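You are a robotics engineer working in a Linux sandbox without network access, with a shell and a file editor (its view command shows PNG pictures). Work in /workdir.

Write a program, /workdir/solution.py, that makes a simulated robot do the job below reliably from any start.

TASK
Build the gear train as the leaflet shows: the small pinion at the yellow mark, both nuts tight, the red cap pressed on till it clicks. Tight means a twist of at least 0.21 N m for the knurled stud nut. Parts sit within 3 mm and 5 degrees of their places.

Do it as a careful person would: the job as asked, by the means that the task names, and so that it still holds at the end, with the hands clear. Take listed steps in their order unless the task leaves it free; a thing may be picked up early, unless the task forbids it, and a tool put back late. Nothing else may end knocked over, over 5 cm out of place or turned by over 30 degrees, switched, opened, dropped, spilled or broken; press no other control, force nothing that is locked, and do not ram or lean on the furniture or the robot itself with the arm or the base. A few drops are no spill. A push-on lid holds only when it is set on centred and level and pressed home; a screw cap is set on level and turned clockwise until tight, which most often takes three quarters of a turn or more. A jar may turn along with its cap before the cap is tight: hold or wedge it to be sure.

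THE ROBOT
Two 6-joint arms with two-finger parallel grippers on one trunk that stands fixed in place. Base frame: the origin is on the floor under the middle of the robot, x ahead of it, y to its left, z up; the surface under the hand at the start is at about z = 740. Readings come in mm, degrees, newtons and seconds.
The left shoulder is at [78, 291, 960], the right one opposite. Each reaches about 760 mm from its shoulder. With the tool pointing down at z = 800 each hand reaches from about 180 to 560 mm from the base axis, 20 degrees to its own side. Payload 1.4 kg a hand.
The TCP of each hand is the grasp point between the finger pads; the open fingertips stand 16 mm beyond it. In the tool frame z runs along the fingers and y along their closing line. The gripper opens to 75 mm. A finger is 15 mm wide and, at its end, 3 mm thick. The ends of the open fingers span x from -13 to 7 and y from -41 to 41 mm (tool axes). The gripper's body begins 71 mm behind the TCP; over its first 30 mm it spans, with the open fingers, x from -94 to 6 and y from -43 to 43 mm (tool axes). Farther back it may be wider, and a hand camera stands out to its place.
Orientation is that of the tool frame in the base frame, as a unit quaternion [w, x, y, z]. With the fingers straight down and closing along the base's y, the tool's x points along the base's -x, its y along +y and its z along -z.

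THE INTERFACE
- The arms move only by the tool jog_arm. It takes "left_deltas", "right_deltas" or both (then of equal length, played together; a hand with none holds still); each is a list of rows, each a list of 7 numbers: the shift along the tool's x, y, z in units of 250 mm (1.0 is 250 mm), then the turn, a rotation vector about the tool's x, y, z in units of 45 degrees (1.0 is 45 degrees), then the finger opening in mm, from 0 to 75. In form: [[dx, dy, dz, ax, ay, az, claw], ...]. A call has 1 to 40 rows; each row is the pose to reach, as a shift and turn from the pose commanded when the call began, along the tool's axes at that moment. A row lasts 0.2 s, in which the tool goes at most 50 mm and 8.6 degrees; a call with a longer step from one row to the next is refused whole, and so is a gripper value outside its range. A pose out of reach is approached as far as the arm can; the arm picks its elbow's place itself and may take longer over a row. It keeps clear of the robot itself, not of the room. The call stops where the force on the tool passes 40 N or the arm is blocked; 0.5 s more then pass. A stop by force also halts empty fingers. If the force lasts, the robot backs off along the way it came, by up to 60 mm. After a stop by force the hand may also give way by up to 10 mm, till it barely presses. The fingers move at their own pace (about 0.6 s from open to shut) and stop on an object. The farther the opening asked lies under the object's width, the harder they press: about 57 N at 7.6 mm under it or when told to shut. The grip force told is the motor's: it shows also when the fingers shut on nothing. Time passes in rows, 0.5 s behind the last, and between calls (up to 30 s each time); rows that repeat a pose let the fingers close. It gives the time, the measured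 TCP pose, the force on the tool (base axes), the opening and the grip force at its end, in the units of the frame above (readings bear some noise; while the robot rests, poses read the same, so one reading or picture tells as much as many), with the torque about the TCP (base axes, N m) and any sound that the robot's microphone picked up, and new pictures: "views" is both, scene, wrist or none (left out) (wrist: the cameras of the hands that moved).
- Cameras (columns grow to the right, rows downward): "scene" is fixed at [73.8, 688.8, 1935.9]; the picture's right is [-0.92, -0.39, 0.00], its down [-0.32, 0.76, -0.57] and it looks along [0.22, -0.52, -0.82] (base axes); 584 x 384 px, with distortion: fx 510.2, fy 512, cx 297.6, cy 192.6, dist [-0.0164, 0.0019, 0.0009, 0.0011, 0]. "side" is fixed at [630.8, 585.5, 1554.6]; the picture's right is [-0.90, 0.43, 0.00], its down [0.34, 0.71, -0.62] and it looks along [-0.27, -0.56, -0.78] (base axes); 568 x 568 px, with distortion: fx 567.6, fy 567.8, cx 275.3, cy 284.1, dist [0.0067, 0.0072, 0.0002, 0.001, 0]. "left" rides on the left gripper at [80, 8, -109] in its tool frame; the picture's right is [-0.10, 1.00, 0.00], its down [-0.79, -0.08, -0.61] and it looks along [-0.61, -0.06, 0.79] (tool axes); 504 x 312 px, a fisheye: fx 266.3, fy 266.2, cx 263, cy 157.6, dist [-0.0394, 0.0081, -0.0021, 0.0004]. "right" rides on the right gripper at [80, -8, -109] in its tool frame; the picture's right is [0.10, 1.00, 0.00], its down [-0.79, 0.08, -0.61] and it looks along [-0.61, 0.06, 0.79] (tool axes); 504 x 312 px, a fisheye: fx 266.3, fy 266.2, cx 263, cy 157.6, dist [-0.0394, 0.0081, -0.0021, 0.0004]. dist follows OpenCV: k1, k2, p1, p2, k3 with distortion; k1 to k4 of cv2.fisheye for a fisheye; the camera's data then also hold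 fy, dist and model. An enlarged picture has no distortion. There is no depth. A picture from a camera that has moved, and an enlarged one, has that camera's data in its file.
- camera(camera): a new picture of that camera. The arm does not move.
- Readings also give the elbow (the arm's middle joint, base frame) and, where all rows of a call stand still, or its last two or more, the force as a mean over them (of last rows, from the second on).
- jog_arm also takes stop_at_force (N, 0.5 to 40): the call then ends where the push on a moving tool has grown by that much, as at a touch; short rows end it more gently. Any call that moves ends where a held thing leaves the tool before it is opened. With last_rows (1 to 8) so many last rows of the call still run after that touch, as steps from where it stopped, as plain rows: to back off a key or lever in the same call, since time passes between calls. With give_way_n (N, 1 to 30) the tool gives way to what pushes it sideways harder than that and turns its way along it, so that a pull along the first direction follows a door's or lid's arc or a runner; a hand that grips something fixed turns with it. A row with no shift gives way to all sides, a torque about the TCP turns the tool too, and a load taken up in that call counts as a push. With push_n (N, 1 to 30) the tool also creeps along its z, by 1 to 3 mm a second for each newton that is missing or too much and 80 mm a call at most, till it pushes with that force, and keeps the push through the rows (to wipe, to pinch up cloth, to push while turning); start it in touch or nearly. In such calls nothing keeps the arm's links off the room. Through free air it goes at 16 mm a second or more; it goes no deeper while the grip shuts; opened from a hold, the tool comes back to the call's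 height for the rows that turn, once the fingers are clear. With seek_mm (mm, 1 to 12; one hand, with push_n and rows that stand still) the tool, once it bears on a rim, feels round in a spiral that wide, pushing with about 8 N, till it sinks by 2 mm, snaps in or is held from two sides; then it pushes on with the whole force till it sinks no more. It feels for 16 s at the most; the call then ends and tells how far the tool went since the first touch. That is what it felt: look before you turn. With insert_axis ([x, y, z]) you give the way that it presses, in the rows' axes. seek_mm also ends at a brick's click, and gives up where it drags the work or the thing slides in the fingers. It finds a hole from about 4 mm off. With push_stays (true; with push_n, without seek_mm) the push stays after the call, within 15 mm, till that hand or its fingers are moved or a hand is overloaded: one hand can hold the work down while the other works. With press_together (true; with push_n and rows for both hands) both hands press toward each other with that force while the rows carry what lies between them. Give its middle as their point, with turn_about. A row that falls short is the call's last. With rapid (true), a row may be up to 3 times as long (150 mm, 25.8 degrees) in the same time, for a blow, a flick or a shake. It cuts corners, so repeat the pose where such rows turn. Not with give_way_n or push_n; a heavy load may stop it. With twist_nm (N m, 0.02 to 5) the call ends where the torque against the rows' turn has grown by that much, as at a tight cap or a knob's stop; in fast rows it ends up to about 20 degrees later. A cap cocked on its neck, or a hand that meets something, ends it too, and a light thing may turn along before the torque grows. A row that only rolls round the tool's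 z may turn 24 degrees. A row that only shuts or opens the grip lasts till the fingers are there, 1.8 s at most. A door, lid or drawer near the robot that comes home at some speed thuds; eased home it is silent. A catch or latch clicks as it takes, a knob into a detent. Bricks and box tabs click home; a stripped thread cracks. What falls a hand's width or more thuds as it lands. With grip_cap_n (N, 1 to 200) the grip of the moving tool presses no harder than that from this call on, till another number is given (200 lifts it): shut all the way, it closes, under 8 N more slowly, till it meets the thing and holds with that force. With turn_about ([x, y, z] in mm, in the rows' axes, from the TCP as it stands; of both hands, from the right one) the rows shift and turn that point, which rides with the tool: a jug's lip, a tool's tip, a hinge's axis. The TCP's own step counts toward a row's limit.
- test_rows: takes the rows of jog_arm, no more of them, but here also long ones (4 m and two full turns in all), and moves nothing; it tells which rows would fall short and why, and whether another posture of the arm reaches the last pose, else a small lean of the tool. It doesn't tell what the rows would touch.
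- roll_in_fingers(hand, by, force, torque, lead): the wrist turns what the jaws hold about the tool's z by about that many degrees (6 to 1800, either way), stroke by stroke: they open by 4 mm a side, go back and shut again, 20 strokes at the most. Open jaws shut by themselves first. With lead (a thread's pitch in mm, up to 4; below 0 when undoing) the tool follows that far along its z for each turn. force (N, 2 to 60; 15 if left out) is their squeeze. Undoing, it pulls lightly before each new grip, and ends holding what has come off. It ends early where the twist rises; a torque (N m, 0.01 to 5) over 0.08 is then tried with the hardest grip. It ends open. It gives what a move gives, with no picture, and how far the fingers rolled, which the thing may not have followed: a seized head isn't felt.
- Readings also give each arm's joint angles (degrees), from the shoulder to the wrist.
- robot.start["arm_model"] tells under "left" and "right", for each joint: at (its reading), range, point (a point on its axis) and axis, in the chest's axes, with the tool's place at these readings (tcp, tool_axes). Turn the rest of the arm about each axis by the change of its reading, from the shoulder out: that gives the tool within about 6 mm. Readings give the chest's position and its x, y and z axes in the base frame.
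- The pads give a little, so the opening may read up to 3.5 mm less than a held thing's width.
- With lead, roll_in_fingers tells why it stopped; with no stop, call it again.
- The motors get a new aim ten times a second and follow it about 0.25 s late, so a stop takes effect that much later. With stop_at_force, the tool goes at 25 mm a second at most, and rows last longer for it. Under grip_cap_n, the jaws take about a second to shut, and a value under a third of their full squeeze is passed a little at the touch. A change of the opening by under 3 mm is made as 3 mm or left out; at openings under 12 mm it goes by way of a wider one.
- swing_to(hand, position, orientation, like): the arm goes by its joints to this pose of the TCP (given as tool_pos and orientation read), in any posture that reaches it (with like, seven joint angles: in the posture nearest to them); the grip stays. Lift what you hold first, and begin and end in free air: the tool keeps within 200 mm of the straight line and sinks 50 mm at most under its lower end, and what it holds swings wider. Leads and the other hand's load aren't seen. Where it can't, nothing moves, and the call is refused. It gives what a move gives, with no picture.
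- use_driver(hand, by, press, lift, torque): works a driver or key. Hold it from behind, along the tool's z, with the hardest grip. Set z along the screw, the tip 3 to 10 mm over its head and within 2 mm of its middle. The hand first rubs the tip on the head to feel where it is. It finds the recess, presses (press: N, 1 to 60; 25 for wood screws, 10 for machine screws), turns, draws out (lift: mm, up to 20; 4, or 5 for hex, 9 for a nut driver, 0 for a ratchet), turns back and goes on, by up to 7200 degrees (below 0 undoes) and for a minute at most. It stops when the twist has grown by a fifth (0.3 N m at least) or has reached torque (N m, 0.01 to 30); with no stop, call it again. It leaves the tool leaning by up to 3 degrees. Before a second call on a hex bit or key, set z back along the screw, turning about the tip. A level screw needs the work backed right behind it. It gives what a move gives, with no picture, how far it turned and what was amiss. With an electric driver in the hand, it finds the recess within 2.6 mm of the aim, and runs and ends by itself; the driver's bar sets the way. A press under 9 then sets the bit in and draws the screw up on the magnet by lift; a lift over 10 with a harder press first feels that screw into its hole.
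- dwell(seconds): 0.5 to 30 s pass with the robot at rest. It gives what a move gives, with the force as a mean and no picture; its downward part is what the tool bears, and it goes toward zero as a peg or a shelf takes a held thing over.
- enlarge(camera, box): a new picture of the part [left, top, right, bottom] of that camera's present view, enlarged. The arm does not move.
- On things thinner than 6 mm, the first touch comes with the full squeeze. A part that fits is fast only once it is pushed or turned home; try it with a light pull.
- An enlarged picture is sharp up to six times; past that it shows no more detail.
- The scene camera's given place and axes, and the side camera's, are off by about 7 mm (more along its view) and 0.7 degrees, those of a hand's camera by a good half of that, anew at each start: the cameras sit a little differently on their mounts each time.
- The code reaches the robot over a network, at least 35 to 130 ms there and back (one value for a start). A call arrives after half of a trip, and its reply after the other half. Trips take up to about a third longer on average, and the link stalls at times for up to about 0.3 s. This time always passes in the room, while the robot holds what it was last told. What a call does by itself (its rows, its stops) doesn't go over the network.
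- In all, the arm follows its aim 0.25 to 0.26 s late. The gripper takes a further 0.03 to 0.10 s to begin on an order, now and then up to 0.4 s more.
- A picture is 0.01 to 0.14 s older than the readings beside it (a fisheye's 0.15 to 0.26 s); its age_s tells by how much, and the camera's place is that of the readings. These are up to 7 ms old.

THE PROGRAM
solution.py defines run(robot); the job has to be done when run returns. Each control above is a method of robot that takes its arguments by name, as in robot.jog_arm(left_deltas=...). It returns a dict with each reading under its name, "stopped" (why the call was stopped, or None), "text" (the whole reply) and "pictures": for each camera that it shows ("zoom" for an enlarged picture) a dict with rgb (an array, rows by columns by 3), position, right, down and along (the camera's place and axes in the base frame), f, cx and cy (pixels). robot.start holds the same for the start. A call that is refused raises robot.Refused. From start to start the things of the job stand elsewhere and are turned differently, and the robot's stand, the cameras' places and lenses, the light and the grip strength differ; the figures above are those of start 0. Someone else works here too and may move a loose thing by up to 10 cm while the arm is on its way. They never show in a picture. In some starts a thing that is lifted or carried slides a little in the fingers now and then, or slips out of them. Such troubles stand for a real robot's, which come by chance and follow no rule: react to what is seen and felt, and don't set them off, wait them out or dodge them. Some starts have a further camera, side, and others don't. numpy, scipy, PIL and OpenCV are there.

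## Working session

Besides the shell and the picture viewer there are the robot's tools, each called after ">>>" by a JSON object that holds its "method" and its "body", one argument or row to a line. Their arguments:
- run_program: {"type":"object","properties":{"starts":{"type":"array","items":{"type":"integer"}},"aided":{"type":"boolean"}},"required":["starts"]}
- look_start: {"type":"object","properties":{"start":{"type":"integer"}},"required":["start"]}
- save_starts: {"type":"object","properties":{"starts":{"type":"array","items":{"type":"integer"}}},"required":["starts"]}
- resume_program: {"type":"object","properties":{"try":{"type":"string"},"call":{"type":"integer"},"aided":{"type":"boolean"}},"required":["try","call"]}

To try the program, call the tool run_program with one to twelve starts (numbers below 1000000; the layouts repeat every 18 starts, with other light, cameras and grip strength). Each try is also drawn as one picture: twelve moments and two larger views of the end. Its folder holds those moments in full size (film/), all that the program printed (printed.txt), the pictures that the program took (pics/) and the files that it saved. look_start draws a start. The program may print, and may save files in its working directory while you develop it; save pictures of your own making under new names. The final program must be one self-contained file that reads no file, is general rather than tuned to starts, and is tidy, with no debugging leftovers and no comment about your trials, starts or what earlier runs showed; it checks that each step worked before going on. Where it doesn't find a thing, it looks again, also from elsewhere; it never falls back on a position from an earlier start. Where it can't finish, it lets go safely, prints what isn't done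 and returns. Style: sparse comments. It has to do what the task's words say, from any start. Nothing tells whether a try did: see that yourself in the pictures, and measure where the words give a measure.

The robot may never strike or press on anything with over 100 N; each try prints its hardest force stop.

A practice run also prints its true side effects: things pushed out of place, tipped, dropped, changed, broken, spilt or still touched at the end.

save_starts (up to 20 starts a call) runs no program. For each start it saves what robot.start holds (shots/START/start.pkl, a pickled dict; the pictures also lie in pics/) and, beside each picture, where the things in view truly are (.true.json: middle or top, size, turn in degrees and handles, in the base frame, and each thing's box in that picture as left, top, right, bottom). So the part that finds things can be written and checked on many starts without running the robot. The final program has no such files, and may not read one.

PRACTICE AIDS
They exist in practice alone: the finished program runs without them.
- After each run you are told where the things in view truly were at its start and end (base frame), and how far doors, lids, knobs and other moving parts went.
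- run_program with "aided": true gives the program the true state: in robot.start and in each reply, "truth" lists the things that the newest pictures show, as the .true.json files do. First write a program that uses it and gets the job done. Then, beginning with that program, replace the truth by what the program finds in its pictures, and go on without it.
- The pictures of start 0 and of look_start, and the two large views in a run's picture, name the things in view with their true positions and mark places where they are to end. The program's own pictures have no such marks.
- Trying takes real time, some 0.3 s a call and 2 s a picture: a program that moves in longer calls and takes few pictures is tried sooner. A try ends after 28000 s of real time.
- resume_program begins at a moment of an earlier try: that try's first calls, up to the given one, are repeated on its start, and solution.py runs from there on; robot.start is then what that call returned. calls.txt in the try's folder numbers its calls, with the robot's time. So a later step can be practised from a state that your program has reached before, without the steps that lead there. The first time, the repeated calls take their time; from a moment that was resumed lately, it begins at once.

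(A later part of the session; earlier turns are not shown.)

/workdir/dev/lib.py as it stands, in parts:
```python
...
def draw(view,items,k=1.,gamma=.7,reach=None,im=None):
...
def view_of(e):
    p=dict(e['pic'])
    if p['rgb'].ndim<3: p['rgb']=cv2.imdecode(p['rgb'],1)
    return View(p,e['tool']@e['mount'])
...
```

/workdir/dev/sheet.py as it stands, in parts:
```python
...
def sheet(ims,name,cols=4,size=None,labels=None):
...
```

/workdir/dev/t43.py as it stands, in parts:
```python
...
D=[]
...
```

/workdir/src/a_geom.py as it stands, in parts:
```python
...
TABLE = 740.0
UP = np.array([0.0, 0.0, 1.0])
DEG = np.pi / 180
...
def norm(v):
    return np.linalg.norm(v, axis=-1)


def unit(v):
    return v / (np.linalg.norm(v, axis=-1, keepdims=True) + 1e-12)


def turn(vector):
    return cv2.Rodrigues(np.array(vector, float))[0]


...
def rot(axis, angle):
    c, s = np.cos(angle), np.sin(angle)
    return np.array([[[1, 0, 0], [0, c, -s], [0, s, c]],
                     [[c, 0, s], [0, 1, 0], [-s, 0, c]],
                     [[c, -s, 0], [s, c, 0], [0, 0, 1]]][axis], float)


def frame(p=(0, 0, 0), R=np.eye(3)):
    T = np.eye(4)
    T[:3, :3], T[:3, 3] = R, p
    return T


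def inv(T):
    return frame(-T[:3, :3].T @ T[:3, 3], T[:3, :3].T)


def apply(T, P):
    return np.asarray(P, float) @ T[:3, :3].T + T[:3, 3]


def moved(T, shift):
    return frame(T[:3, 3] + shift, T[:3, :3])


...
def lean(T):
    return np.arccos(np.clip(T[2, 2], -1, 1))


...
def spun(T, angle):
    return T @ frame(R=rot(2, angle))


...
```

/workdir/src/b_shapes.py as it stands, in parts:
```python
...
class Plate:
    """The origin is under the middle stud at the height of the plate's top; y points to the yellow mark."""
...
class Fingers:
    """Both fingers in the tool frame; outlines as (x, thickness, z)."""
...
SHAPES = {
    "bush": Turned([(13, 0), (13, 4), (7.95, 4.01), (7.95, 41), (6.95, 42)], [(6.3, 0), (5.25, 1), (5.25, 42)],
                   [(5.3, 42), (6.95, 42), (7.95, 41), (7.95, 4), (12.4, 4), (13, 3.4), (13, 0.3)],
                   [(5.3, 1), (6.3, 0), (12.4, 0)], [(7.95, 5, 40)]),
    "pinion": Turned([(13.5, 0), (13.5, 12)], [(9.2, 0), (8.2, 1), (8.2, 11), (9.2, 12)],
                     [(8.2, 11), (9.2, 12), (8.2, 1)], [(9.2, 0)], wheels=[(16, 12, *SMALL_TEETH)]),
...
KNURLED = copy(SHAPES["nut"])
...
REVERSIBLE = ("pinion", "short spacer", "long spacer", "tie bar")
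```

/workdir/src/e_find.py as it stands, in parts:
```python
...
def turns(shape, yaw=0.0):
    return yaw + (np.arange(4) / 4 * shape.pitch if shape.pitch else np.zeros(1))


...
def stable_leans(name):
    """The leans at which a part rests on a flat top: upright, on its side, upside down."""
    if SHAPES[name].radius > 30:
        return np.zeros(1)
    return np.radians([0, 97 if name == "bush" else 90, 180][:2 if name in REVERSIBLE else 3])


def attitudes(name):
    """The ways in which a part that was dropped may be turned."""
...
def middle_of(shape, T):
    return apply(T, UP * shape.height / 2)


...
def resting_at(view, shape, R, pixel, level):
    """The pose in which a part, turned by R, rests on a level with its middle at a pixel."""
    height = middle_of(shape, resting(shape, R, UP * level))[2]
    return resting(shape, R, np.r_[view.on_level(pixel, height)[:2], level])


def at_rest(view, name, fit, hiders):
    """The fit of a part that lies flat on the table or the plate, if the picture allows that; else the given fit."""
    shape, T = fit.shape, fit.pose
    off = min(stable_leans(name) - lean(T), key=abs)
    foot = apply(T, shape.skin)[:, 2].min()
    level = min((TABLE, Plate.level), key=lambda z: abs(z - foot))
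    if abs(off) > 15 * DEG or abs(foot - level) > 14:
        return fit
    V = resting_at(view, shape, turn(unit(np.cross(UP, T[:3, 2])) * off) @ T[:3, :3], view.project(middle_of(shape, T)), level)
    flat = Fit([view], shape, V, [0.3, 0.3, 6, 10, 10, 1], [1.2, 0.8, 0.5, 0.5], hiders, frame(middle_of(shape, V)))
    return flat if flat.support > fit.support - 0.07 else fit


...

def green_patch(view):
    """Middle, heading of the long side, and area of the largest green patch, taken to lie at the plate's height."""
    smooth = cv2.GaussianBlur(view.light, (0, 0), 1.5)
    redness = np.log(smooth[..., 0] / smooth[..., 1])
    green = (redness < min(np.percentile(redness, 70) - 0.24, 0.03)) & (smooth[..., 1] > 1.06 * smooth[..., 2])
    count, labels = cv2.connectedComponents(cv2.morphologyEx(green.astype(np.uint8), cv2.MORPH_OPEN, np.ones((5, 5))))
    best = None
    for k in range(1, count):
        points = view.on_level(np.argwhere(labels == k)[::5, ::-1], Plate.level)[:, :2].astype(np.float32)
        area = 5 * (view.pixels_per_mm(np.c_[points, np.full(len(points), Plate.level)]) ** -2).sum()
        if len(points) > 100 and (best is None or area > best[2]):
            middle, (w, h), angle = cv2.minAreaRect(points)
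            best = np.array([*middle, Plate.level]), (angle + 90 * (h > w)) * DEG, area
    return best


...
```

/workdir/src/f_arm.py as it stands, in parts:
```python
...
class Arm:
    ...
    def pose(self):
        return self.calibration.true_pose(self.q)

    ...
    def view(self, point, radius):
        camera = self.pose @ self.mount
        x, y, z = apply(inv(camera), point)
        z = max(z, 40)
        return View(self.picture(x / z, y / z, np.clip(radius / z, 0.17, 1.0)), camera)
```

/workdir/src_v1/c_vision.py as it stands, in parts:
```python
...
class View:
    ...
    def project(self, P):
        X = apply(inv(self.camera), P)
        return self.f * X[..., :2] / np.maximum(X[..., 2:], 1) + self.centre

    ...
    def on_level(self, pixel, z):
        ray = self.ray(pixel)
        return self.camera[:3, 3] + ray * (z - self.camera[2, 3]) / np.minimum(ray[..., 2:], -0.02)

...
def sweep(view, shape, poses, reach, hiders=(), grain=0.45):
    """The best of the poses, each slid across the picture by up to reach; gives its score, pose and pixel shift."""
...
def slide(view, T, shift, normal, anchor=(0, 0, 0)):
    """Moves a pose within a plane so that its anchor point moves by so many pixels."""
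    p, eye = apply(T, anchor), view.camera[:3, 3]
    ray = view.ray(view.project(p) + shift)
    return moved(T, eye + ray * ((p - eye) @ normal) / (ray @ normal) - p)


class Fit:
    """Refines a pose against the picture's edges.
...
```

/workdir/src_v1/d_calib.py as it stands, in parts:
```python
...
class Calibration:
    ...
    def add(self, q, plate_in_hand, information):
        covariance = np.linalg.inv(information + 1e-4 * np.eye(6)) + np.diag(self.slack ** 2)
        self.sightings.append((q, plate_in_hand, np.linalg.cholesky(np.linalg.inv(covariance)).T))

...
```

```bash
cd /workdir && cat dev/hooks.py dev/x5.py dev/x4.py dev/t51.py dev/t52.py dev/t43.py dev/lib.py dev/show.py; ls runs | tail -40; nproc
```

```text
import pickle
np.set_printoptions(precision=2, suppress=True, linewidth=200)
LOG, TXT = [], []
def say(*a):
    t = LAST.get('time', 0)
    TXT.append('%5.0f c%d p%d ' % (t, LAST.get('calls', 0), LAST.get('pics', 0)) + ' '.join('%.2f' % x if isinstance(x, (float, np.floating)) else str(x) for x in a))
    open('trace.txt', 'a').write(TXT[-1] + '\n')
LAST = {}
def log_move(arm, options):
    r = arm.reply; LAST['time'] = r['time']; LAST['calls'] = LAST.get('calls', 0) + 1
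    extra = [l for l in r['text'].split('\n') if l.strip() and not l.startswith(('time', 'left_', 'right_', 'chest', 'left joints', 'right joints', 'truth'))]
    LOG.append(dict(kind='move', arm=arm.name, time=r['time'], q=arm.q, command=arm.command, claw=arm.claw, opening=arm.opening, force=arm.force, torque=r[arm.name + '_torque'], grasp=r[arm.name + '_grasp_force'], extra=extra, options=options, stopped=r['stopped']))
    if r['stopped'] or extra: say('  reply', arm.name, r['stopped'], [e[:250] for e in extra])
def log_picture(arm, reply):
    p = dict(reply['pictures']['zoom']); p['rgb'] = cv2.imencode('.png', p['rgb'])[1]; LAST['pics'] = LAST.get('pics', 0) + 1; LAST['calls'] = LAST.get('calls', 0) + 1
    LAST['truth'] = reply.get('truth')
    LOG.append(dict(kind='zoom', n=LAST['pics'], arm=arm.name, time=LAST.get('time'), pic=p, q=arm.q, tool=arm.pose, mount=arm.mount, opening=arm.opening, truth=reply.get('truth'), fits=[]))
def log_fit(name, T, hiders=(), back=1, **more):
    Z = [e for e in LOG if e['kind'] == 'zoom']
    for e in Z[-back:]: e['fits'].append((name, T, more))
def log_save(): pickle.dump(LOG, open('log.pkl', 'wb'))
NAME = {'bronze gear bush': 'bush', 'small pinion': 'pinion', 'short spacer': 'short spacer', 'long spacer': 'long spacer', 'double gear': 'double gear', 'brass gear': 'brass gear', 'orange tie bar': 'tie bar', 'knurled stud nut': 'nut', 'red dust cap': 'cap'}
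def log_survey(bench, found):
    LOG.append(dict(kind='survey', found=[(p.name, p.pose, p.score) for p in found], kept=[(p.name, p.pose, p.score) for p in bench.loose], plate=bench.plate))
    say('survey', len(bench.loose), ' '.join('%s %.0f,%.0f %.2f;' % (p.name, *p.place[:2], p.score) for p in bench.loose))
def checkpoint(job, **more):
    P = lambda p: dict(name=p.name, pose=p.pose, lost=p.lost, rise=p.rise, fastened=p.fastened)
    st = dict(plate=job.plate, stand=job.stand, loose=[P(p) for p in job.loose], fitted=[P(p) for p in job.fitted], last=dict(LAST, truth=None),
              arms=[dict({k: v for k, v in a.__dict__.items() if k not in ('robot', 'calibration', 'reply')}, x=a.calibration.x, sightings=a.calibration.sightings) for a in job.arms])
    for a in st['arms']: a['lens'] = dict(a['lens'], rgb=a['lens']['rgb'].shape)
    st['more'] = {k: ('part', job.loose.index(v)) if isinstance(v, Part) else ('arm', job.arms.index(v)) if isinstance(v, Arm) else v for k, v in more.items()}
    pickle.dump(st, open('state_%d.pkl' % LAST['calls'], 'wb')); say('checkpoint', LAST['calls'])
def restore(robot, blob):
    import base64
    st = pickle.loads(base64.b64decode(blob)); job = Job.__new__(Job); job.plate_lost = False; job.attempts = []; job.stand = st.get('stand', stand_blocks(frame([900, 0, 0]), 215)); LAST.update(st['last'])
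    def P(d): p = Part(d['name'], d['pose']); p.__dict__.update(d); return p
    job.plate, job.loose, job.fitted, job.arms = st['plate'], [P(d) for d in st['loose']], [P(d) for d in st['fitted']], []
    for d in st['arms']:
        a = Arm.__new__(Arm); a.clicked = False; a.__dict__.update(d); a.robot = robot; a.stand = job.stand; a.calibration = Calibration(a.side); a.calibration.x, a.calibration.sightings = d['x'], d['sightings']
        a.lens['rgb'] = np.zeros(a.lens['rgb']); a.reply = robot.start; job.arms.append(a)
    return job, {k: (job.loose if v[0] == 'part' else job.arms)[v[1]] if isinstance(v, tuple) else v for k, v in st['more'].items()}
def log_start(robot): LOG.append(dict(kind='start', truth=robot.start.get('truth')))
def quick(robot):
    b = Job(robot); truth = robot.start['truth']
    LOG.append(dict(kind='start', truth=truth))
    b.find_cameras(); b.find_plate(); b.calibrate_arms(); b.find_leaflet()
    C = [t['centre'] for t in truth if 'quad' in t['name']][0]; G = frame([*b.plate[:2, 3], 0], b.plate[:3, :3]) @ inv(frame([*C[:2], 0]))
    b.loose = [Part(NAME[t['name']], G @ frame([*t['centre'][:2], TABLE], rot(2, t['yaw'] * DEG))) for t in truth if t['name'] in NAME]
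    b.G = G
    return b

def run(robot):
    b = quick(robot); rng = np.random.default_rng(int(robot.start['left_tool_pos'][0] * 10))
    for part in list(b.loose):
        try:
            holds = b.holds(part, range(10, 40, 5))
            if not holds: continue
            plan = holds[0]; arm = plan.arm; held = b.pick(part, plan)
            if rng.random() < 0.45: spot = apply(b.plate, [rng.uniform(-60, 60), rng.uniform(-110, 110), 90])
            else: spot = b.free_spots(part)[int(rng.integers(5, 40))] + UP * rng.uniform(50, 100)
            R = tool_axes(bearing(arm, spot), 35 * DEG) @ rot(0, rng.uniform(-.5, .5))
            T = frame(spot - R @ held[:3, 3], R)
            b.carry(arm, part, held, T); arm.go(T); arm.grip(75); b.in_hand, arm.load = None, 0.0
            b.recover(); arm.grip(75)
            part.pose = frame([*spot[:2], TABLE])
            view = b.look(arm, part.place, 230, 130)
            if view is None: continue
            tr = [t for t in LAST['truth'] if NAME.get(t['name']) == part.name]
            if not tr: print(part.name, 'gone'); continue
            t = min(tr, key=lambda t: norm(np.array(t['centre'][:2]) - spot[:2])); c = apply(b.G, t['centre'])
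            LOG.append(dict(kind='drop', name=part.name, n=LAST['pics'], spot=spot, truth=t, centre=c, plate=b.plate, others=[(p.name, p.pose) for p in b.loose if p is not part]))
            arm.view(c, max(part.shape.radius, part.shape.height / 2) + 18)
            b.look(arm, c, 170, max(part.shape.radius, part.shape.height / 2) + 18, 30)
            print(part.name, c - spot, t['tilt'], 'plate' if b.over_plate(spot, 10) else '')
            part.pose = frame([*c[:2], t['foot_top_z'][0]])
        except Setback as e:
            print(part.name, e); b.in_hand = None; b.recover()
def run(robot):
    b, m = restore(robot, STATE); arm, seat, held, plate = m['arm'], m['seat'], m['held'], m['plate']
    b.screw_down(arm, plate @ seat, held, THREAD)
    b.let_go(arm); b.see_seated(arm, m['part'], plate, seat)
from t43 import *
from t24 import LEAF
for r,d,Z in D: d['r']=r.strip('t')
def known_of(d,Z):
    K=[apply(T,SHAPES[n].skin) for n,T in d['others']];P=d['plate']
    K+=[apply(P,np.vstack([ring(5,z,(0,52*k))[:,:3] for z in (0,top)])) for k,top in Plate.studs.items()]
    x,y0,y1,_=Plate.mark;K.append(apply(P,list(product((-x,x),(y0,y1),(0,)))))
    H=hand_points(1,Z['opening'])[:72];K+=[apply(Z['tool'],H[(H[:,1]*s>0)&(H[:,2]>-50)]) for s in (-1,1)]
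    K.append(apply(LEAF[int(d['r'])],list(product((-10,100),(-225,225),(0,)))+[(100,-225,200),(100,225,200)]));return K
if __name__=='__main__':
  ims=[];lab=[]
  for i,(r,d,Z) in enumerate(D):
    v=view_of(Z[0]);t0=time.time();U=odd_patches(v,min(SHAPES[d['name']].radius,40),d['plate'],known_of(d,Z[0]));uc=v.project(d['centre']);sc=v.pixels_per_mm(d['centre'])
    e=norm(U-uc)/sc;ok=np.where(e<max(SHAPES[d['name']].radius*.9,16))[0]
    print(i,d['name'],int(d['truth']['tilt']),len(U),'rank',ok[:1],e[ok[:1]],'' if v.shows(uc) else 'OUT','%.1fs'%(time.time()-t0))
    if not len(ok) or ok[0]>2:
        im=v.rgb.copy();cv2.circle(im,tuple(int(x) for x in uc),30,(0,255,255),1)
        for k,u in enumerate(U[:9]): cv2.putText(im,str(k),(int(u[0])-6,int(u[1])+6),0,.7,(255,0,255),2)
        ims.append(cv2.resize(im,(370,370)));lab.append(i)
  sheet(ims,'/workdir/pics/a.png',4,labels=lab)
from t51 import *
def levels(v,u,plate):
    ov=lambda z,m:(np.abs(apply(inv(plate),v.on_level(u,z+10))[:2])<np.add(Plate.half,m)).all()
    return [TABLE]*(not ov(TABLE,-10))+[z for z in Plate.level+np.arange(0,49,16) if ov(z,12)]
out={}
for i,(r,d,Z) in list(enumerate(D))[int(sys.argv[1])::2]:
    if len(sys.argv)>2 and str(i) not in sys.argv[2:]: continue
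    v=view_of(Z[0]);name=d['name'];shape=SHAPES[name];t0=time.time()
    U=odd_patches(v,min(shape.radius,40),d['plate'],known_of(d,Z[0]));uc=v.project(d['centre']);e=norm(U-uc)/v.pixels_per_mm(d['centre']);ok=np.where(e<max(shape.radius*.9,16))[0]
    p=v.on_level(U[ok[0]] if len(ok) else uc,d['centre'][2]);txt='%d %s %d'%(i,name,d['truth']['tilt']);out[i]=(0,0);F=''
    for z in Z[1:]:
        if z is None: continue
        v1=view_of(z);hid=[(Fingers(z['opening']),z['tool']),(Plate(),d['plate'])]+[(SHAPES[n],T) for n,T in d['others'] if norm(T[:3,3]-d['centre'])<70]
        u=v1.project(p);m,T=fit_anyhow(v1,name,u,levels(v1,u,d['plate']),hid);out[i]+=(T,hid);p=middle_of(shape,T)
        txt+=' | %.2f l%d %s'%(m,lean(T)/DEG,np.round(p-d['centre']))
        wrong=[n for n in ('bush','short spacer','nut','cap','long spacer','pinion') if n.split()[-1]!=name.split()[-1]][i%4]
        m,T=fit_anyhow(v1,wrong,u,levels(v1,u,d['plate']),hid);F+=' %s %.2f'%(wrong[:5],m)
    print(txt,'%.0fs'%(time.time()-t0),F,flush=True)
pickle.dump(out,open('/tmp/tum%s.pkl'%sys.argv[1],'wb'))
from lib import *
D=[]
for r in runs(21):
    L=raw(r);Z={e['n']:e for e in L if e['kind']=='zoom'}
    D+=[(r[-2:],d,[Z.get(d['n']+k) for k in range(3)]) for d in L if d['kind']=='drop']
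if __name__=='__main__':
    ims=[];lab=[]
    for i,(r,d,Z) in enumerate(D):
        ims.append(cv2.resize(view_of(Z[1]).rgb,(220,220),interpolation=cv2.INTER_AREA));lab.append('%d %s %d'%(i,d['name'][:7],d['truth']['tilt']))
    sheet(ims,'/workdir/pics/a.png',8,labels=lab)
import sys;sys.path.insert(0,'/workdir/dev')
import glob,time,pickle
for _f in sorted(glob.glob('/workdir/src/*.py')): exec(compile(open(_f).read(),_f,'exec'))
from data import load,RUNS
from sheet import sheet
np.set_printoptions(precision=2,suppress=True,linewidth=170)
def camT(pic):
    M=np.c_[pic['right'],pic['down'],pic['along']];U,_,V=np.linalg.svd(M);return frame(pic['position'],U@V)
def nominal_mount(side):
    M=np.c_[[-0.1*side,1,0],[-0.79,-0.08*side,-0.61],[-0.61,-0.06*side,0.79]];U,_,V=np.linalg.svd(M);return frame([80,8*side,-109],U@V)
def draw(view,items,k=1.,gamma=.7,reach=None,im=None):
    if im is None: im=cv2.resize((255*(view.rgb/255.)**gamma).astype(np.uint8),None,fx=k,fy=k,interpolation=cv2.INTER_CUBIC)
    for shape,T,hiders in items:
        E=seen_edges(view,shape,T,hiders)
        if not len(E): continue
        u,n=in_picture(view,E,T);m,_,good=find_edges(view,E,T,reach or .5);r=np.abs(((u-m)*n).sum(1));sc=view.pixels_per_mm(apply(T,E[:,:3]))
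        for p,g,e,s in zip((u+.5)*k-.5,good,r,sc):
            cv2.circle(im,tuple(int(v*16) for v in p),16,(255,0,0) if not g else (0,255,255) if e<max(.9,.25*s) else (255,0,255),-1,cv2.LINE_AA,4)
    return im
NAME={'bronze gear bush':'bush','small pinion':'pinion','short spacer':'short spacer','long spacer':'long spacer','double gear':'double gear','brass gear':'brass gear','orange tie bar':'tie bar','knurled stud nut':'nut','red dust cap':'cap'}
def runs(n): return sorted(glob.glob('/workdir/runs/%03d_start*'%n))
def raw(run): return pickle.load(open(run+'/log.pkl','rb'))
def view_of(e):
    p=dict(e['pic'])
    if p['rgb'].ndim<3: p['rgb']=cv2.imdecode(p['rgb'],1)
    return View(p,e['tool']@e['mount'])
def say(*a): pass
def log_fit(*a,**k): pass
class FakeArm:
    def __init__(s,e,views): s.pose=e['tool'];s.opening=e['opening'];s.views=list(views);s.fingers=(Fingers(s.opening),s.pose)
    def view(s,*a): return view_of(s.views.pop(0))
from lib import *
run=sys.argv[1];L=raw(run if '/' in run else '/workdir/runs/'+run);Z={e['n']:e for e in L if e['kind']=='zoom'}
ims=[];ns=[int(a) for a in sys.argv[2:] if a.isdigit()]
for n in ns:
    e=Z[n];v=view_of(e);items=[(Plate() if f[0]=='plate' else SHAPES[f[0]],f[1]) for f in e['fits']]
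    ims.append(draw(v,[] if 'raw' in sys.argv else [(s,T,[(Fingers(e['opening']),e['tool'])]+[i for i in items if i[0] is not s]) for s,T in items],1.25 if len(ns)<7 else .9))
sheet(ims,'/workdir/pics/a.png',3 if len(ns)<7 else 4,labels=ns)
013_start25
013_start30
014_start19
014_start23
014_start25
014_start30
015_start19
015_start23
015_start31
015_start32
015_start33
015_start35
016_start19
016_start22
016_start31
016_start35
017_start19
017_start22
017_start31
017_start35
018_start31
019_start31
020_start108
020_start109
020_start110
020_start111
020_start112
020_start113
021_start13
021_start15
021_start5
021_start7
022_start128
022_start129
022_start132
022_start133
022_start134
022_start135
022_start137
022_start142
2
```

```bash
cd /workdir && python dev/t43.py && python - <<'E'
import sys;sys.path.insert(0,'dev')
from t43 import *
for i,(r,d,Z) in enumerate(D):
    t=d['truth'];print(i,r,d['name'],'tilt',t['tilt'],'travel',np.round(d['centre'][:2]-d['spot'][:2]),'z',t['foot_top_z'],'plate xy',np.round(apply(inv(d['plate']),d['centre'])[:2]))
E
cat dev/t24.py
```

```text
0 13 bush tilt 98 travel [47. -1.] z [732.0, 770.0] plate xy [ 118. -276.]
1 13 bush tilt 0 travel [-73. 115.] z [740.0, 782.0] plate xy [-131.  103.]
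2 13 pinion tilt 0 travel [-3. -1.] z [762.0, 774.0] plate xy [-45.  15.]
3 13 short spacer tilt 180 travel [27. -2.] z [740.0, 753.0] plate xy [ 63. 232.]
4 13 long spacer tilt 90 travel [ -85. -328.] z [736.0, 769.0] plate xy [-134. -398.]
5 13 double gear tilt 0 travel [0. 2.] z [740.0, 777.0] plate xy [-109. -216.]
6 13 brass gear tilt 0 travel [12. -8.] z [740.0, 764.0] plate xy [  -6. -344.]
7 13 tie bar tilt 28 travel [-32. -24.] z [738.0, 792.0] plate xy [-58. -11.]
8 13 nut tilt 180 travel [ 60. -32.] z [740.0, 758.0] plate xy [  70. -188.]
9 13 nut tilt 90 travel [-35.   0.] z [756.0, 796.0] plate xy [15. 57.]
10 13 cap tilt 90 travel [ 73. -25.] z [736.0, 762.0] plate xy [ 117. -510.]
11 15 bush tilt 100 travel [ 35. -68.] z [738.0, 781.0] plate xy [  -7. -154.]
12 15 bush tilt 98 travel [ 42. -21.] z [731.0, 771.0] plate xy [121. 364.]
13 15 pinion tilt 0 travel [ 7. -4.] z [740.0, 752.0] plate xy [-118.   46.]
14 15 short spacer tilt 180 travel [65. 17.] z [740.0, 753.0] plate xy [-32. 159.]
15 15 long spacer tilt 0 travel [11. -0.] z [740.0, 765.0] plate xy [69. -4.]
16 15 double gear tilt 0 travel [14.  6.] z [740.0, 777.0] plate xy [-105. -273.]
17 15 brass gear tilt 0 travel [-5. -1.] z [762.0, 786.0] plate xy [-48.  95.]
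18 15 nut tilt 90 travel [ -3. -32.] z [760.0, 792.0] plate xy [-11.  17.]
19 15 nut tilt 180 travel [  2. -39.] z [762.0, 780.0] plate xy [ 41. -35.]
20 15 cap tilt 180 travel [22. 32.] z [762.0, 778.0] plate xy [-18. -19.]
21 t5 bush tilt 0 travel [ -6. -22.] z [740.0, 782.0] plate xy [ 60. 315.]
22 t5 bush tilt 0 travel [8. 3.] z [740.0, 782.0] plate xy [-46. 337.]
23 t5 bush tilt 98 travel [31. 21.] z [734.0, 767.0] plate xy [-26. 476.]
24 t5 pinion tilt 180 travel [ 26. -11.] z [740.0, 752.0] plate xy [ 85. -92.]
25 t5 short spacer tilt 0 travel [ -9. -65.] z [740.0, 753.0] plate xy [ -50. -153.]
26 t5 long spacer tilt 90 travel [31. 23.] z [739.0, 766.0] plate xy [  9. 239.]
27 t5 brass gear tilt 0 travel [4. 1.] z [762.0, 786.0] plate xy [46. 22.]
28 t5 tie bar tilt 21 travel [-4.  3.] z [738.0, 787.0] plate xy [-64. -55.]
29 t5 nut tilt 180 travel [45. 13.] z [762.0, 780.0] plate xy [45. 94.]
30 t5 nut tilt 180 travel [45.  0.] z [762.0, 780.0] plate xy [15. 71.]
31 t7 bush tilt 98 travel [40. 24.] z [730.0, 771.0] plate xy [ 34. 314.]
32 t7 bush tilt 0 travel [8. 8.] z [740.0, 782.0] plate xy [  -2. -302.]
33 t7 bush tilt 98 travel [ 38. -10.] z [731.0, 770.0] plate xy [ 33. 460.]
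34 t7 pinion tilt 0 travel [-10.   3.] z [740.0, 752.0] plate xy [-76. 234.]
35 t7 short spacer tilt 90 travel [ 5. -9.] z [759.0, 790.0] plate xy [-29. -47.]
36 t7 long spacer tilt 90 travel [ 21. -28.] z [735.0, 770.0] plate xy [ 46. 352.]
37 t7 brass gear tilt 16 travel [  3. -10.] z [763.0, 815.0] plate xy [  0. -51.]
from lib import *
import json
LEAF={k:frame([x,y,TABLE],rot(2,(a+90)*DEG))@frame([-96,0,0]) for k,(x,y,a) in {0:(758,-56,-100),1:(600,-97,-90),2:(750,18,-87),3:(657,-73,-95),4:(743,0,-94),5:(706,20,-100),6:(699,-73,-98),7:(685,-61,-91),8:(667,-134,-92),13:(699,80,-98),14:(726,94,-88),15:(740,-156,-93),17:(727,-114,-92)}.items()}
def bench(k):
    class R: start=pickle.load(open(f'/workdir/shots/{k}/start.pkl','rb'))
    b=Planner(R);seen={}
    for f in glob.glob(f'/workdir/shots/{k}/pics/*.true.json'):
        for t in json.load(open(f))['things']: seen[t['name'],tuple(t['centre'])]=t
    th=list(seen.values());C=[t['centre'] for t in th if 'quad' in t['name']][0];b.plate=frame([*C[:2],Plate.level])
    b.loose=[Part(NAME[t['name']],frame([*t['centre'][:2],TABLE],rot(2,t['yaw']*DEG))) for t in th if t['name'] in NAME]
    b.stand[:]=stand_blocks(LEAF[k],215) if k in LEAF else stand_blocks(frame([900,0,0]),215);return b
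def tl(T): return np.arctan2(T[2,0],-T[2,2])/DEG*-1
if __name__=='__main__':
  for k in range(int(sys.argv[1]),18,2):
    b=bench(k);out=[];t0=time.time()
    for name,stud,z in STEPS:
        seat=frame([0,52*stud,z],rot(2,-90*DEG));opts=[(b.plan(p,seat),p) for p in b.loose if p.name==name]
        if not opts: out.append('?');b.fitted.append(Part(name,seat));continue
        pl,part=min(opts,key=lambda o:o[0][0]);s=''
        if not np.isfinite(pl[0]):
            st=b.staging(part,seat)
            if np.isfinite(st[0]): s='[%s%.0f]'%(st.arm.name[0],tl(st.pick));part.pose=st.place@inv(st.pick)@part.pose;pl=b.plan(part,seat)
        if name=='tie bar' and pl.arm: s+='(%.0f)'%apply(inv(part.pose)@pl.pick,PAD_TIP)[0]
        if pl.arm and pl.arm.detour(pl.pick,raised(pl.place,60),hand_points(pl.arm.side,30)): s+='D'
        if pl.arm and out_of_sight(backed(pl.pick,40)@pl.arm.mount,part.place): s+='H'
        out.append(s+('%s%.0f:%.0f'%(pl[1].name[0],tl(pl.pick),pl[0]) if np.isfinite(pl[0]) else 'NONE'))
        b.loose.remove(part);part.pose=seat;b.fitted.append(part)
    print(k,b.plate[:2,3],' '.join(out),'%.0fs'%(time.time()-t0))
```

View /workdir/pics/a.png

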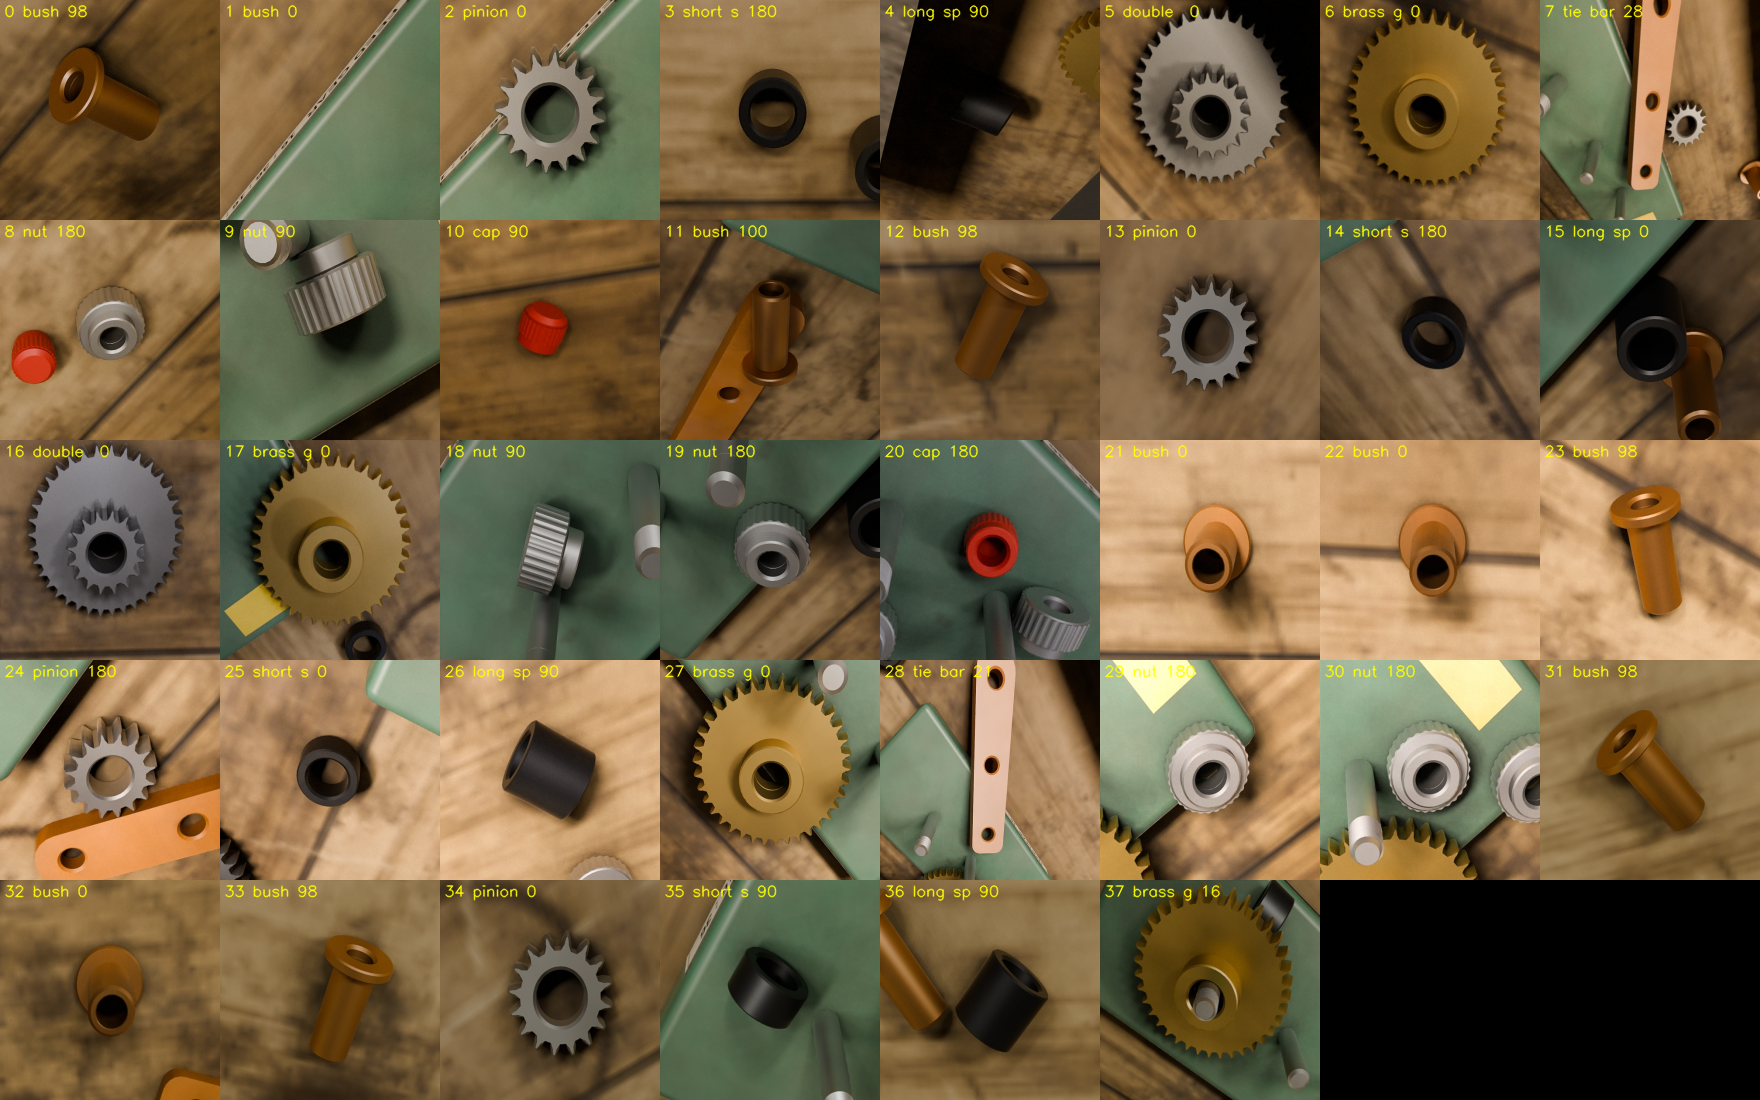

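```bash
cd /workdir && cp -r src /tmp/src_bak1 && python - <<'E'
import re
p='src/e_find.py';s=open(p).read()
old=s[s.index('def at_rest('):s.index('def green_patch(')]
new='''def righted(name, R):
    """The nearest turn in which the part rests, and how far off that is."""
    if name in REVERSIBLE and R[2, 2] < -0.01:
        R = R @ rot(0, np.pi)
    off = min(stable_leans(name) - lean(R), key=abs)
    return turn(unit(np.cross(UP, R[:, 2])) * off) @ R, abs(off)


def foot_of(shape, T):
    return apply(T, shape.skin)[:, 2].min()


def at_rest(view, name, fit, hiders):
    """The fit of a part that lies flat on the table or the plate, if the picture allows that; else the given fit."""
    shape, T = fit.shape, fit.pose
    R, off = righted(name, T[:3, :3])
    level = min((TABLE, Plate.level), key=lambda z: abs(z - foot_of(shape, T)))
    if off > 30 * DEG or abs(foot_of(shape, T) - level) > 14:
        return fit
    V = resting_at(view, shape, R, view.project(middle_of(shape, T)), level)
    flat = Fit([view], shape, V, [0.3, 0.3, 6, 10, 10, 1], [2, 1.2, 0.8, 0.5, 0.5], hiders, frame(middle_of(shape, V)))
    return flat if flat.support > fit.support - 0.07 else fit


def fit_tumbled(view, name, guess, hiders, reach):
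    """Fits a part that lies anyhow near a guess; gives the merit of the fit and the pose."""
    shape, bar = SHAPES[name], name == "tie bar"
    middle, ray = UP * shape.height / 2, unit(guess[:3, 3] - view.camera[:3, 3])
    tips = product((-8, 0, 8), (-6, 0, 6), (-2, 0, 2)) if bar else product((-8, 0, 8), (-8, 0, 8), (0,))
    poses = [spun(guess @ frame(middle, turn(np.radians(tip))) @ frame(-middle), a) for tip in tips for a in turns(shape)]
    _, T, shift = sweep(view, shape, poses, reach, hiders)
    T = slide(view, T, shift, ray, middle)
    score, T, shift = sweep(view, shape, [moved(T, ray * d) for d in range(-12, 13, 3)], 2, hiders)
    T = slide(view, T, shift, ray, middle)
    spins = {"double gear": range(0, 90, 10), "tie bar": (0, 180)}.get(name, (0,))
    starts = [spun(T, a * DEG) @ frame([d, 0, 0]) for a in spins for d in (0, -52, 52)[:3 if bar else 1]]
    sigma = [8, 8, 8 if shape.period else 0.01, 10, 10, 10]
    fits = (Fit([view], shape, V, sigma, [2, 1.2, 0.8, 0.5, 0.5], hiders, V @ frame(middle)) for V in starts)
    fit = at_rest(view, name, max(fits, key=lambda fit: fit.support * fit.count ** 0.5), hiders)
    DEBUG.append((score, fit.support, fit.count, fit.pose))  # DEV
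    return score + fit.support * min(fit.count / 70, 1), fit.pose


DEBUG = []  # DEV
def fit_anyhow(view, name, pixel, levels, hiders):
    """Fits a part of which only is known that it shows near a pixel; gives the merit of the fit and the pose."""
    shape, found, tried, fits = SHAPES[name], [], [], []
    for R, level in product(attitudes(name), levels):
        score, T, shift = sweep(view, KNURLED if name == "nut" else shape, [resting_at(view, shape, R, pixel, level)],
                                max(shape.radius * 0.9, 19), (), 1.2 if name == "tie bar" else 0.6)
        found.append((score, slide(view, T, shift, UP, UP * shape.height / 2)))
    for _, T in sorted(found, key=lambda f: -f[0]):
        axis, middle = T[:3, 0 if name == "tie bar" else 2], middle_of(shape, T)
        if len(tried) < 8 and all(axis @ a < np.cos(20 * DEG) or norm(middle - m) > 15 for a, m in tried):
            tried.append((axis, middle))
            fits.append(fit_tumbled(view, name, T, hiders, 4))
    return max(fits, key=lambda f: f[0])


'''
s=s.replace(old,new);open(p,'w').write(s)
p='dev/t52.py';s=open(p).read()
s=s.replace("txt+=' | %.2f l%d %s'%(m,lean(T)/DEG,np.round(p-d['centre']))","txt+=' | %.2f n%d l%d %s'%(m,cnt(T),lean(T)/DEG,np.round(p-d['centre']))").replace("F+=' %s %.2f'%(wrong[:5],m)","F+=' %s %.2f n%d'%(wrong[:5],m,cnt(T))").replace("out={}\n","out={}\ndef cnt(T): return [e[2] for e in DEBUG if e[3] is T][0]\n")
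open(p,'w').write(s)
E
export OMP_NUM_THREADS=1 OPENBLAS_NUM_THREADS=1; (python dev/t52.py 0 > /tmp/o0 2>&1 & python dev/t52.py 1 > /tmp/o1 2>&1; wait); sort -n /tmp/o0 /tmp/o1 | sed 's/\. / /g; s/  */ /g'
```

```text
0 bush 98 | 1.19 n232 l97 [-0 2 -1.] | 1.13 n225 l97 [ 1 3 -0.] 3s short 0.70 n156 short 0.72 n185
1 bush 0 | -1.00 n0 l0 [-0 0 0.] | 0.86 n187 l0 [1 0 0.] 2s nut -1.00 n0 nut 0.67 n47
2 pinion 0 | 1.19 n133 l0 [ 1 -0 0.] | 1.17 n133 l0 [ 0 -0 0.] 5s nut 0.56 n186 nut 0.62 n173
3 short spacer 180 | 1.19 n220 l0 [-0 0 0.] | 1.22 n220 l0 [-0 0 0.] 3s pinio 0.86 n132 pinio 0.82 n134
4 long spacer 90 | 0.94 n192 l32 [-1 -6 -3.] | -1.00 n0 l0 [-1 -4 -0.] 2s bush 0.72 n242 bush -1.00 n0
5 double gear 0 | 0.83 n224 l6 [ 2 1 -1.] | 1.25 n224 l0 [1 1 1.] 6s short 0.52 n217 short 0.64 n174
6 brass gear 0 | 1.14 n327 l0 [ 1 -2 -1.] | 1.20 n325 l0 [ 1 -2 -1.] 5s nut 0.73 n188 nut 0.77 n188
7 tie bar 28 | 0.72 n169 l35 [-25 -46 -1.] | 1.18 n340 l27 [-0 1 -1.] 8s cap 0.76 n84 cap 0.51 n78
8 nut 180 | 0.97 n191 l179 [-0 1 -0.] | 1.00 n194 l179 [ 0 2 -0.] 4s bush 0.76 n188 bush 0.63 n208
9 nut 90 | 0.82 n171 l89 [-0 -0 0.] | 0.80 n143 l89 [-1 -0 5.] 5s short 1.11 n116 short 0.78 n142
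10 cap 90 | 0.93 n89 l90 [-2 -3 0.] | 0.97 n85 l90 [-0 -4 0.] 2s nut 0.61 n195 nut 0.67 n176
11 bush 100 | 0.90 n228 l99 [ 4 -6 -5.] | 1.06 n227 l99 [2 1 1.] 5s long 0.76 n145 long 0.70 n174
12 bush 98 | 1.03 n216 l97 [-3 1 0.] | 1.01 n214 l97 [-3 2 0.] 3s short 1.09 n180 short 0.52 n195
13 pinion 0 | 1.21 n133 l0 [ 0 -2 0.] | 1.22 n133 l0 [-0 -1 -0.] 3s short 0.57 n175 short 0.46 n219
14 short spacer 180 | 1.15 n218 l0 [-1 2 1.] | 1.22 n219 l0 [-1 2 1.] 2s cap 0.87 n75 cap 0.94 n75
15 long spacer 0 | 1.15 n119 l66 [-63 38 81.] | 0.42 n96 l90 [-19 27 22.] 4s pinio 1.04 n102 pinio 1.18 n67
16 double gear 0 | 0.60 n219 l9 [-7 -1 7.] | 1.21 n224 l0 [-2 -2 1.] 6s bush 0.57 n242 bush 0.62 n261
17 brass gear 0 | 1.12 n326 l0 [0 1 0.] | 1.25 n326 l0 [0 1 0.] 7s short 0.69 n219 short 0.77 n216
18 nut 90 | 0.91 n190 l90 [ 0 -0 0.] | 0.90 n194 l89 [-1 0 0.] 4s cap 0.90 n91 cap 0.75 n77
19 nut 180 | 0.93 n186 l179 [0 0 0.] | 0.95 n186 l179 [2 1 0.] 5s long 0.97 n147 long 0.70 n185
20 cap 180 | 1.13 n75 l157 [ 3 4 -9.] | 1.19 n75 l154 [ 0 5 -12.] 5s bush 0.77 n260 bush 0.79 n263
21 bush 0 | 1.16 n243 l0 [1 1 0.] | 1.17 n244 l0 [1 0 0.] 3s nut 0.74 n178 nut 0.79 n178
22 bush 0 | 1.21 n241 l0 [2 1 1.] | 1.21 n245 l0 [2 1 0.] 3s cap 0.93 n75 cap 0.99 n75
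23 bush 98 | 1.09 n215 l97 [1 2 1.] | 1.05 n213 l97 [1 2 1.] 3s long 0.71 n189 long 0.80 n191
24 pinion 180 | 1.21 n129 l0 [-0 0 -1.] | 1.26 n130 l0 [-0 2 -1.] 6s bush 0.83 n119 bush 0.78 n162
25 short spacer 0 | 1.22 n219 l0 [-1 0 1.] | 1.20 n219 l0 [-0 0 1.] 3s nut 0.73 n184 nut 0.73 n186
26 long spacer 90 | 1.12 n204 l89 [ 1 -0 -1.] | 1.10 n204 l90 [ 1 -0 -0.] 3s cap 0.62 n90 cap 0.75 n82
27 brass gear 0 | 1.14 n327 l0 [ 1 2 -1.] | 1.28 n327 l0 [ 1 2 -1.] 6s cap 0.69 n75 cap 0.94 n75
28 tie bar 21 | 0.80 n285 l8 [-1 1 -7.] | 1.19 n342 l20 [-0 -1 -1.] 10s bush 0.57 n178 bush 0.66 n207
29 nut 180 | 1.05 n185 l179 [-0 0 -0.] | 1.07 n187 l179 [ 0 -0 -0.] 5s short 0.73 n220 short 0.77 n219
30 nut 180 | 1.07 n185 l179 [-0 0 -0.] | 1.09 n186 l179 [-0 -0 -0.] 5s cap 1.05 n75 cap 1.16 n75
31 bush 98 | 0.98 n216 l97 [ 4 2 -0.] | 0.97 n217 l97 [ 4 2 -1.] 3s long 0.56 n189 long 0.69 n189
32 bush 0 | 1.22 n242 l0 [2 0 0.] | 1.18 n243 l0 [ 2 -0 0.] 3s short 0.64 n220 short 0.72 n220
33 bush 98 | 1.10 n216 l97 [ 4 6 -1.] | 1.04 n213 l97 [ 5 5 -1.] 3s nut 0.76 n188 nut 0.75 n193
34 pinion 0 | 1.22 n134 l0 [ 3 2 -0.] | 1.22 n133 l0 [ 3 2 -0.] 3s nut 0.47 n190 nut 0.49 n188
35 short spacer 90 | 1.17 n192 l90 [-1 -0 -1.] | 1.11 n190 l89 [-1 0 -1.] 5s pinio 0.88 n113 pinio 0.62 n113
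36 long spacer 90 | 1.11 n205 l89 [ 4 4 -1.] | 1.12 n202 l89 [ 3 3 -1.] 4s bush 0.55 n195 bush 0.66 n160
37 brass gear 16 | 1.11 n318 l15 [-0 0 -0.] | 1.15 n315 l15 [ 0 -0 -1.] 7s short 0.61 n209 short 0.69 n210
```

```bash
cd /workdir && cat > dev/t54.py <<'E'
from t51 import *
def levels(v,u,plate):
    ov=lambda z,m:(np.abs(apply(inv(plate),v.on_level(u,z+10))[:2])<np.add(Plate.half,m)).all()
    return [TABLE]*(not ov(TABLE,-10))+[z for z in Plate.level+np.arange(0,49,16) if ov(z,12)]
ims=[];lab=[]
for i,name,k in ((9,'short spacer',1),(9,'nut',1),(12,'short spacer',1),(15,'long spacer',1),(15,'pinion',1),(20,'cap',1),(19,'long spacer',1),(18,'nut',1)):
    r,d,Z=D[i];z=Z[k];v=view_of(z);hid=[(Fingers(z['opening']),z['tool']),(Plate(),d['plate'])]+[(SHAPES[n],T) for n,T in d['others'] if norm(T[:3,3]-d['centre'])<70]
    u=v.project(d['centre']);DEBUG.clear();m,T=fit_anyhow(v,name,u,levels(v,u,d['plate']),hid)
    print(i,name,[('%.2f %.2f %d l%d z%d'%(a,b,c,lean(V)/DEG,foot_of(SHAPES[name],V))) for a,b,c,V in DEBUG])
    ims.append(cv2.resize(draw(v,[(SHAPES[name],T,hid)]),(420,420)));lab.append('%d %s %.2f'%(i,name,m))
sheet(ims,'/workdir/pics/a.png',4,labels=lab)
E
python dev/t54.py
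```

```text
9 short spacer ['0.15 0.38 146 l96 z750', '0.16 0.35 185 l89 z739', '0.11 0.66 175 l79 z779', '0.15 0.39 147 l95 z764', '0.16 0.36 186 l89 z761', '0.10 0.67 175 l100 z781', '0.09 0.53 135 l80 z795', '0.13 0.48 217 l8 z816']
9 nut ['0.15 0.71 171 l90 z762', '0.10 0.52 187 l89 z762', '0.12 0.49 187 l89 z762', '0.12 0.30 155 l99 z802', '0.12 0.51 185 l54 z749', '0.12 0.48 181 l0 z762', '0.12 0.51 188 l24 z780', '0.12 0.78 171 l89 z762']
12 short spacer ['0.27 0.72 156 l97 z725', '0.29 0.76 153 l82 z724', '0.11 0.22 191 l89 z740', '0.09 0.22 216 l54 z741', '0.11 0.21 192 l90 z740', '0.08 0.20 185 l51 z729', '0.12 0.33 187 l89 z762', '0.09 0.25 181 l90 z739']
15 long spacer ['0.26 0.88 227 l0 z739', '0.26 0.92 120 l66 z817', '0.21 0.43 230 l34 z734', '0.24 0.87 124 l66 z789', '0.18 0.27 205 l89 z740', '0.26 0.89 122 l66 z803', '0.20 0.40 229 l65 z737', '0.18 0.36 176 l63 z771']
15 pinion ['0.27 0.44 98 l63 z805', '0.18 0.40 128 l1 z735', '0.27 0.55 69 l64 z795', '0.23 0.60 105 l64 z741', '0.25 0.84 100 l66 z766', '0.26 0.82 103 l66 z752', '0.15 0.32 133 l21 z745', '0.16 0.47 127 l6 z747']
20 cap ['0.26 0.79 99 l0 z761', '0.26 0.75 81 l179 z762', '0.27 0.84 75 l156 z751', '0.22 0.61 75 l153 z779', '0.24 0.75 99 l0 z761', '0.26 0.73 75 l165 z755', '0.23 0.68 75 l156 z783', '0.25 0.77 81 l179 z762']
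19 long spacer ['0.15 0.36 226 l0 z739', '0.14 0.49 230 l34 z765', '0.20 0.69 156 l66 z804', '0.20 0.79 148 l66 z822', '0.13 0.52 225 l0 z762', '0.13 0.41 231 l64 z764', '0.14 0.40 230 l34 z766', '0.18 0.63 167 l66 z785']
18 nut ['0.16 0.76 190 l90 z762', '0.16 0.65 192 l89 z761', '0.15 0.63 192 l90 z778', '0.13 0.55 162 l89 z762', '0.12 0.50 151 l90 z761', '0.09 0.34 151 l90 z761', '0.11 0.33 144 l81 z788', '0.12 0.48 187 l90 z808']
```

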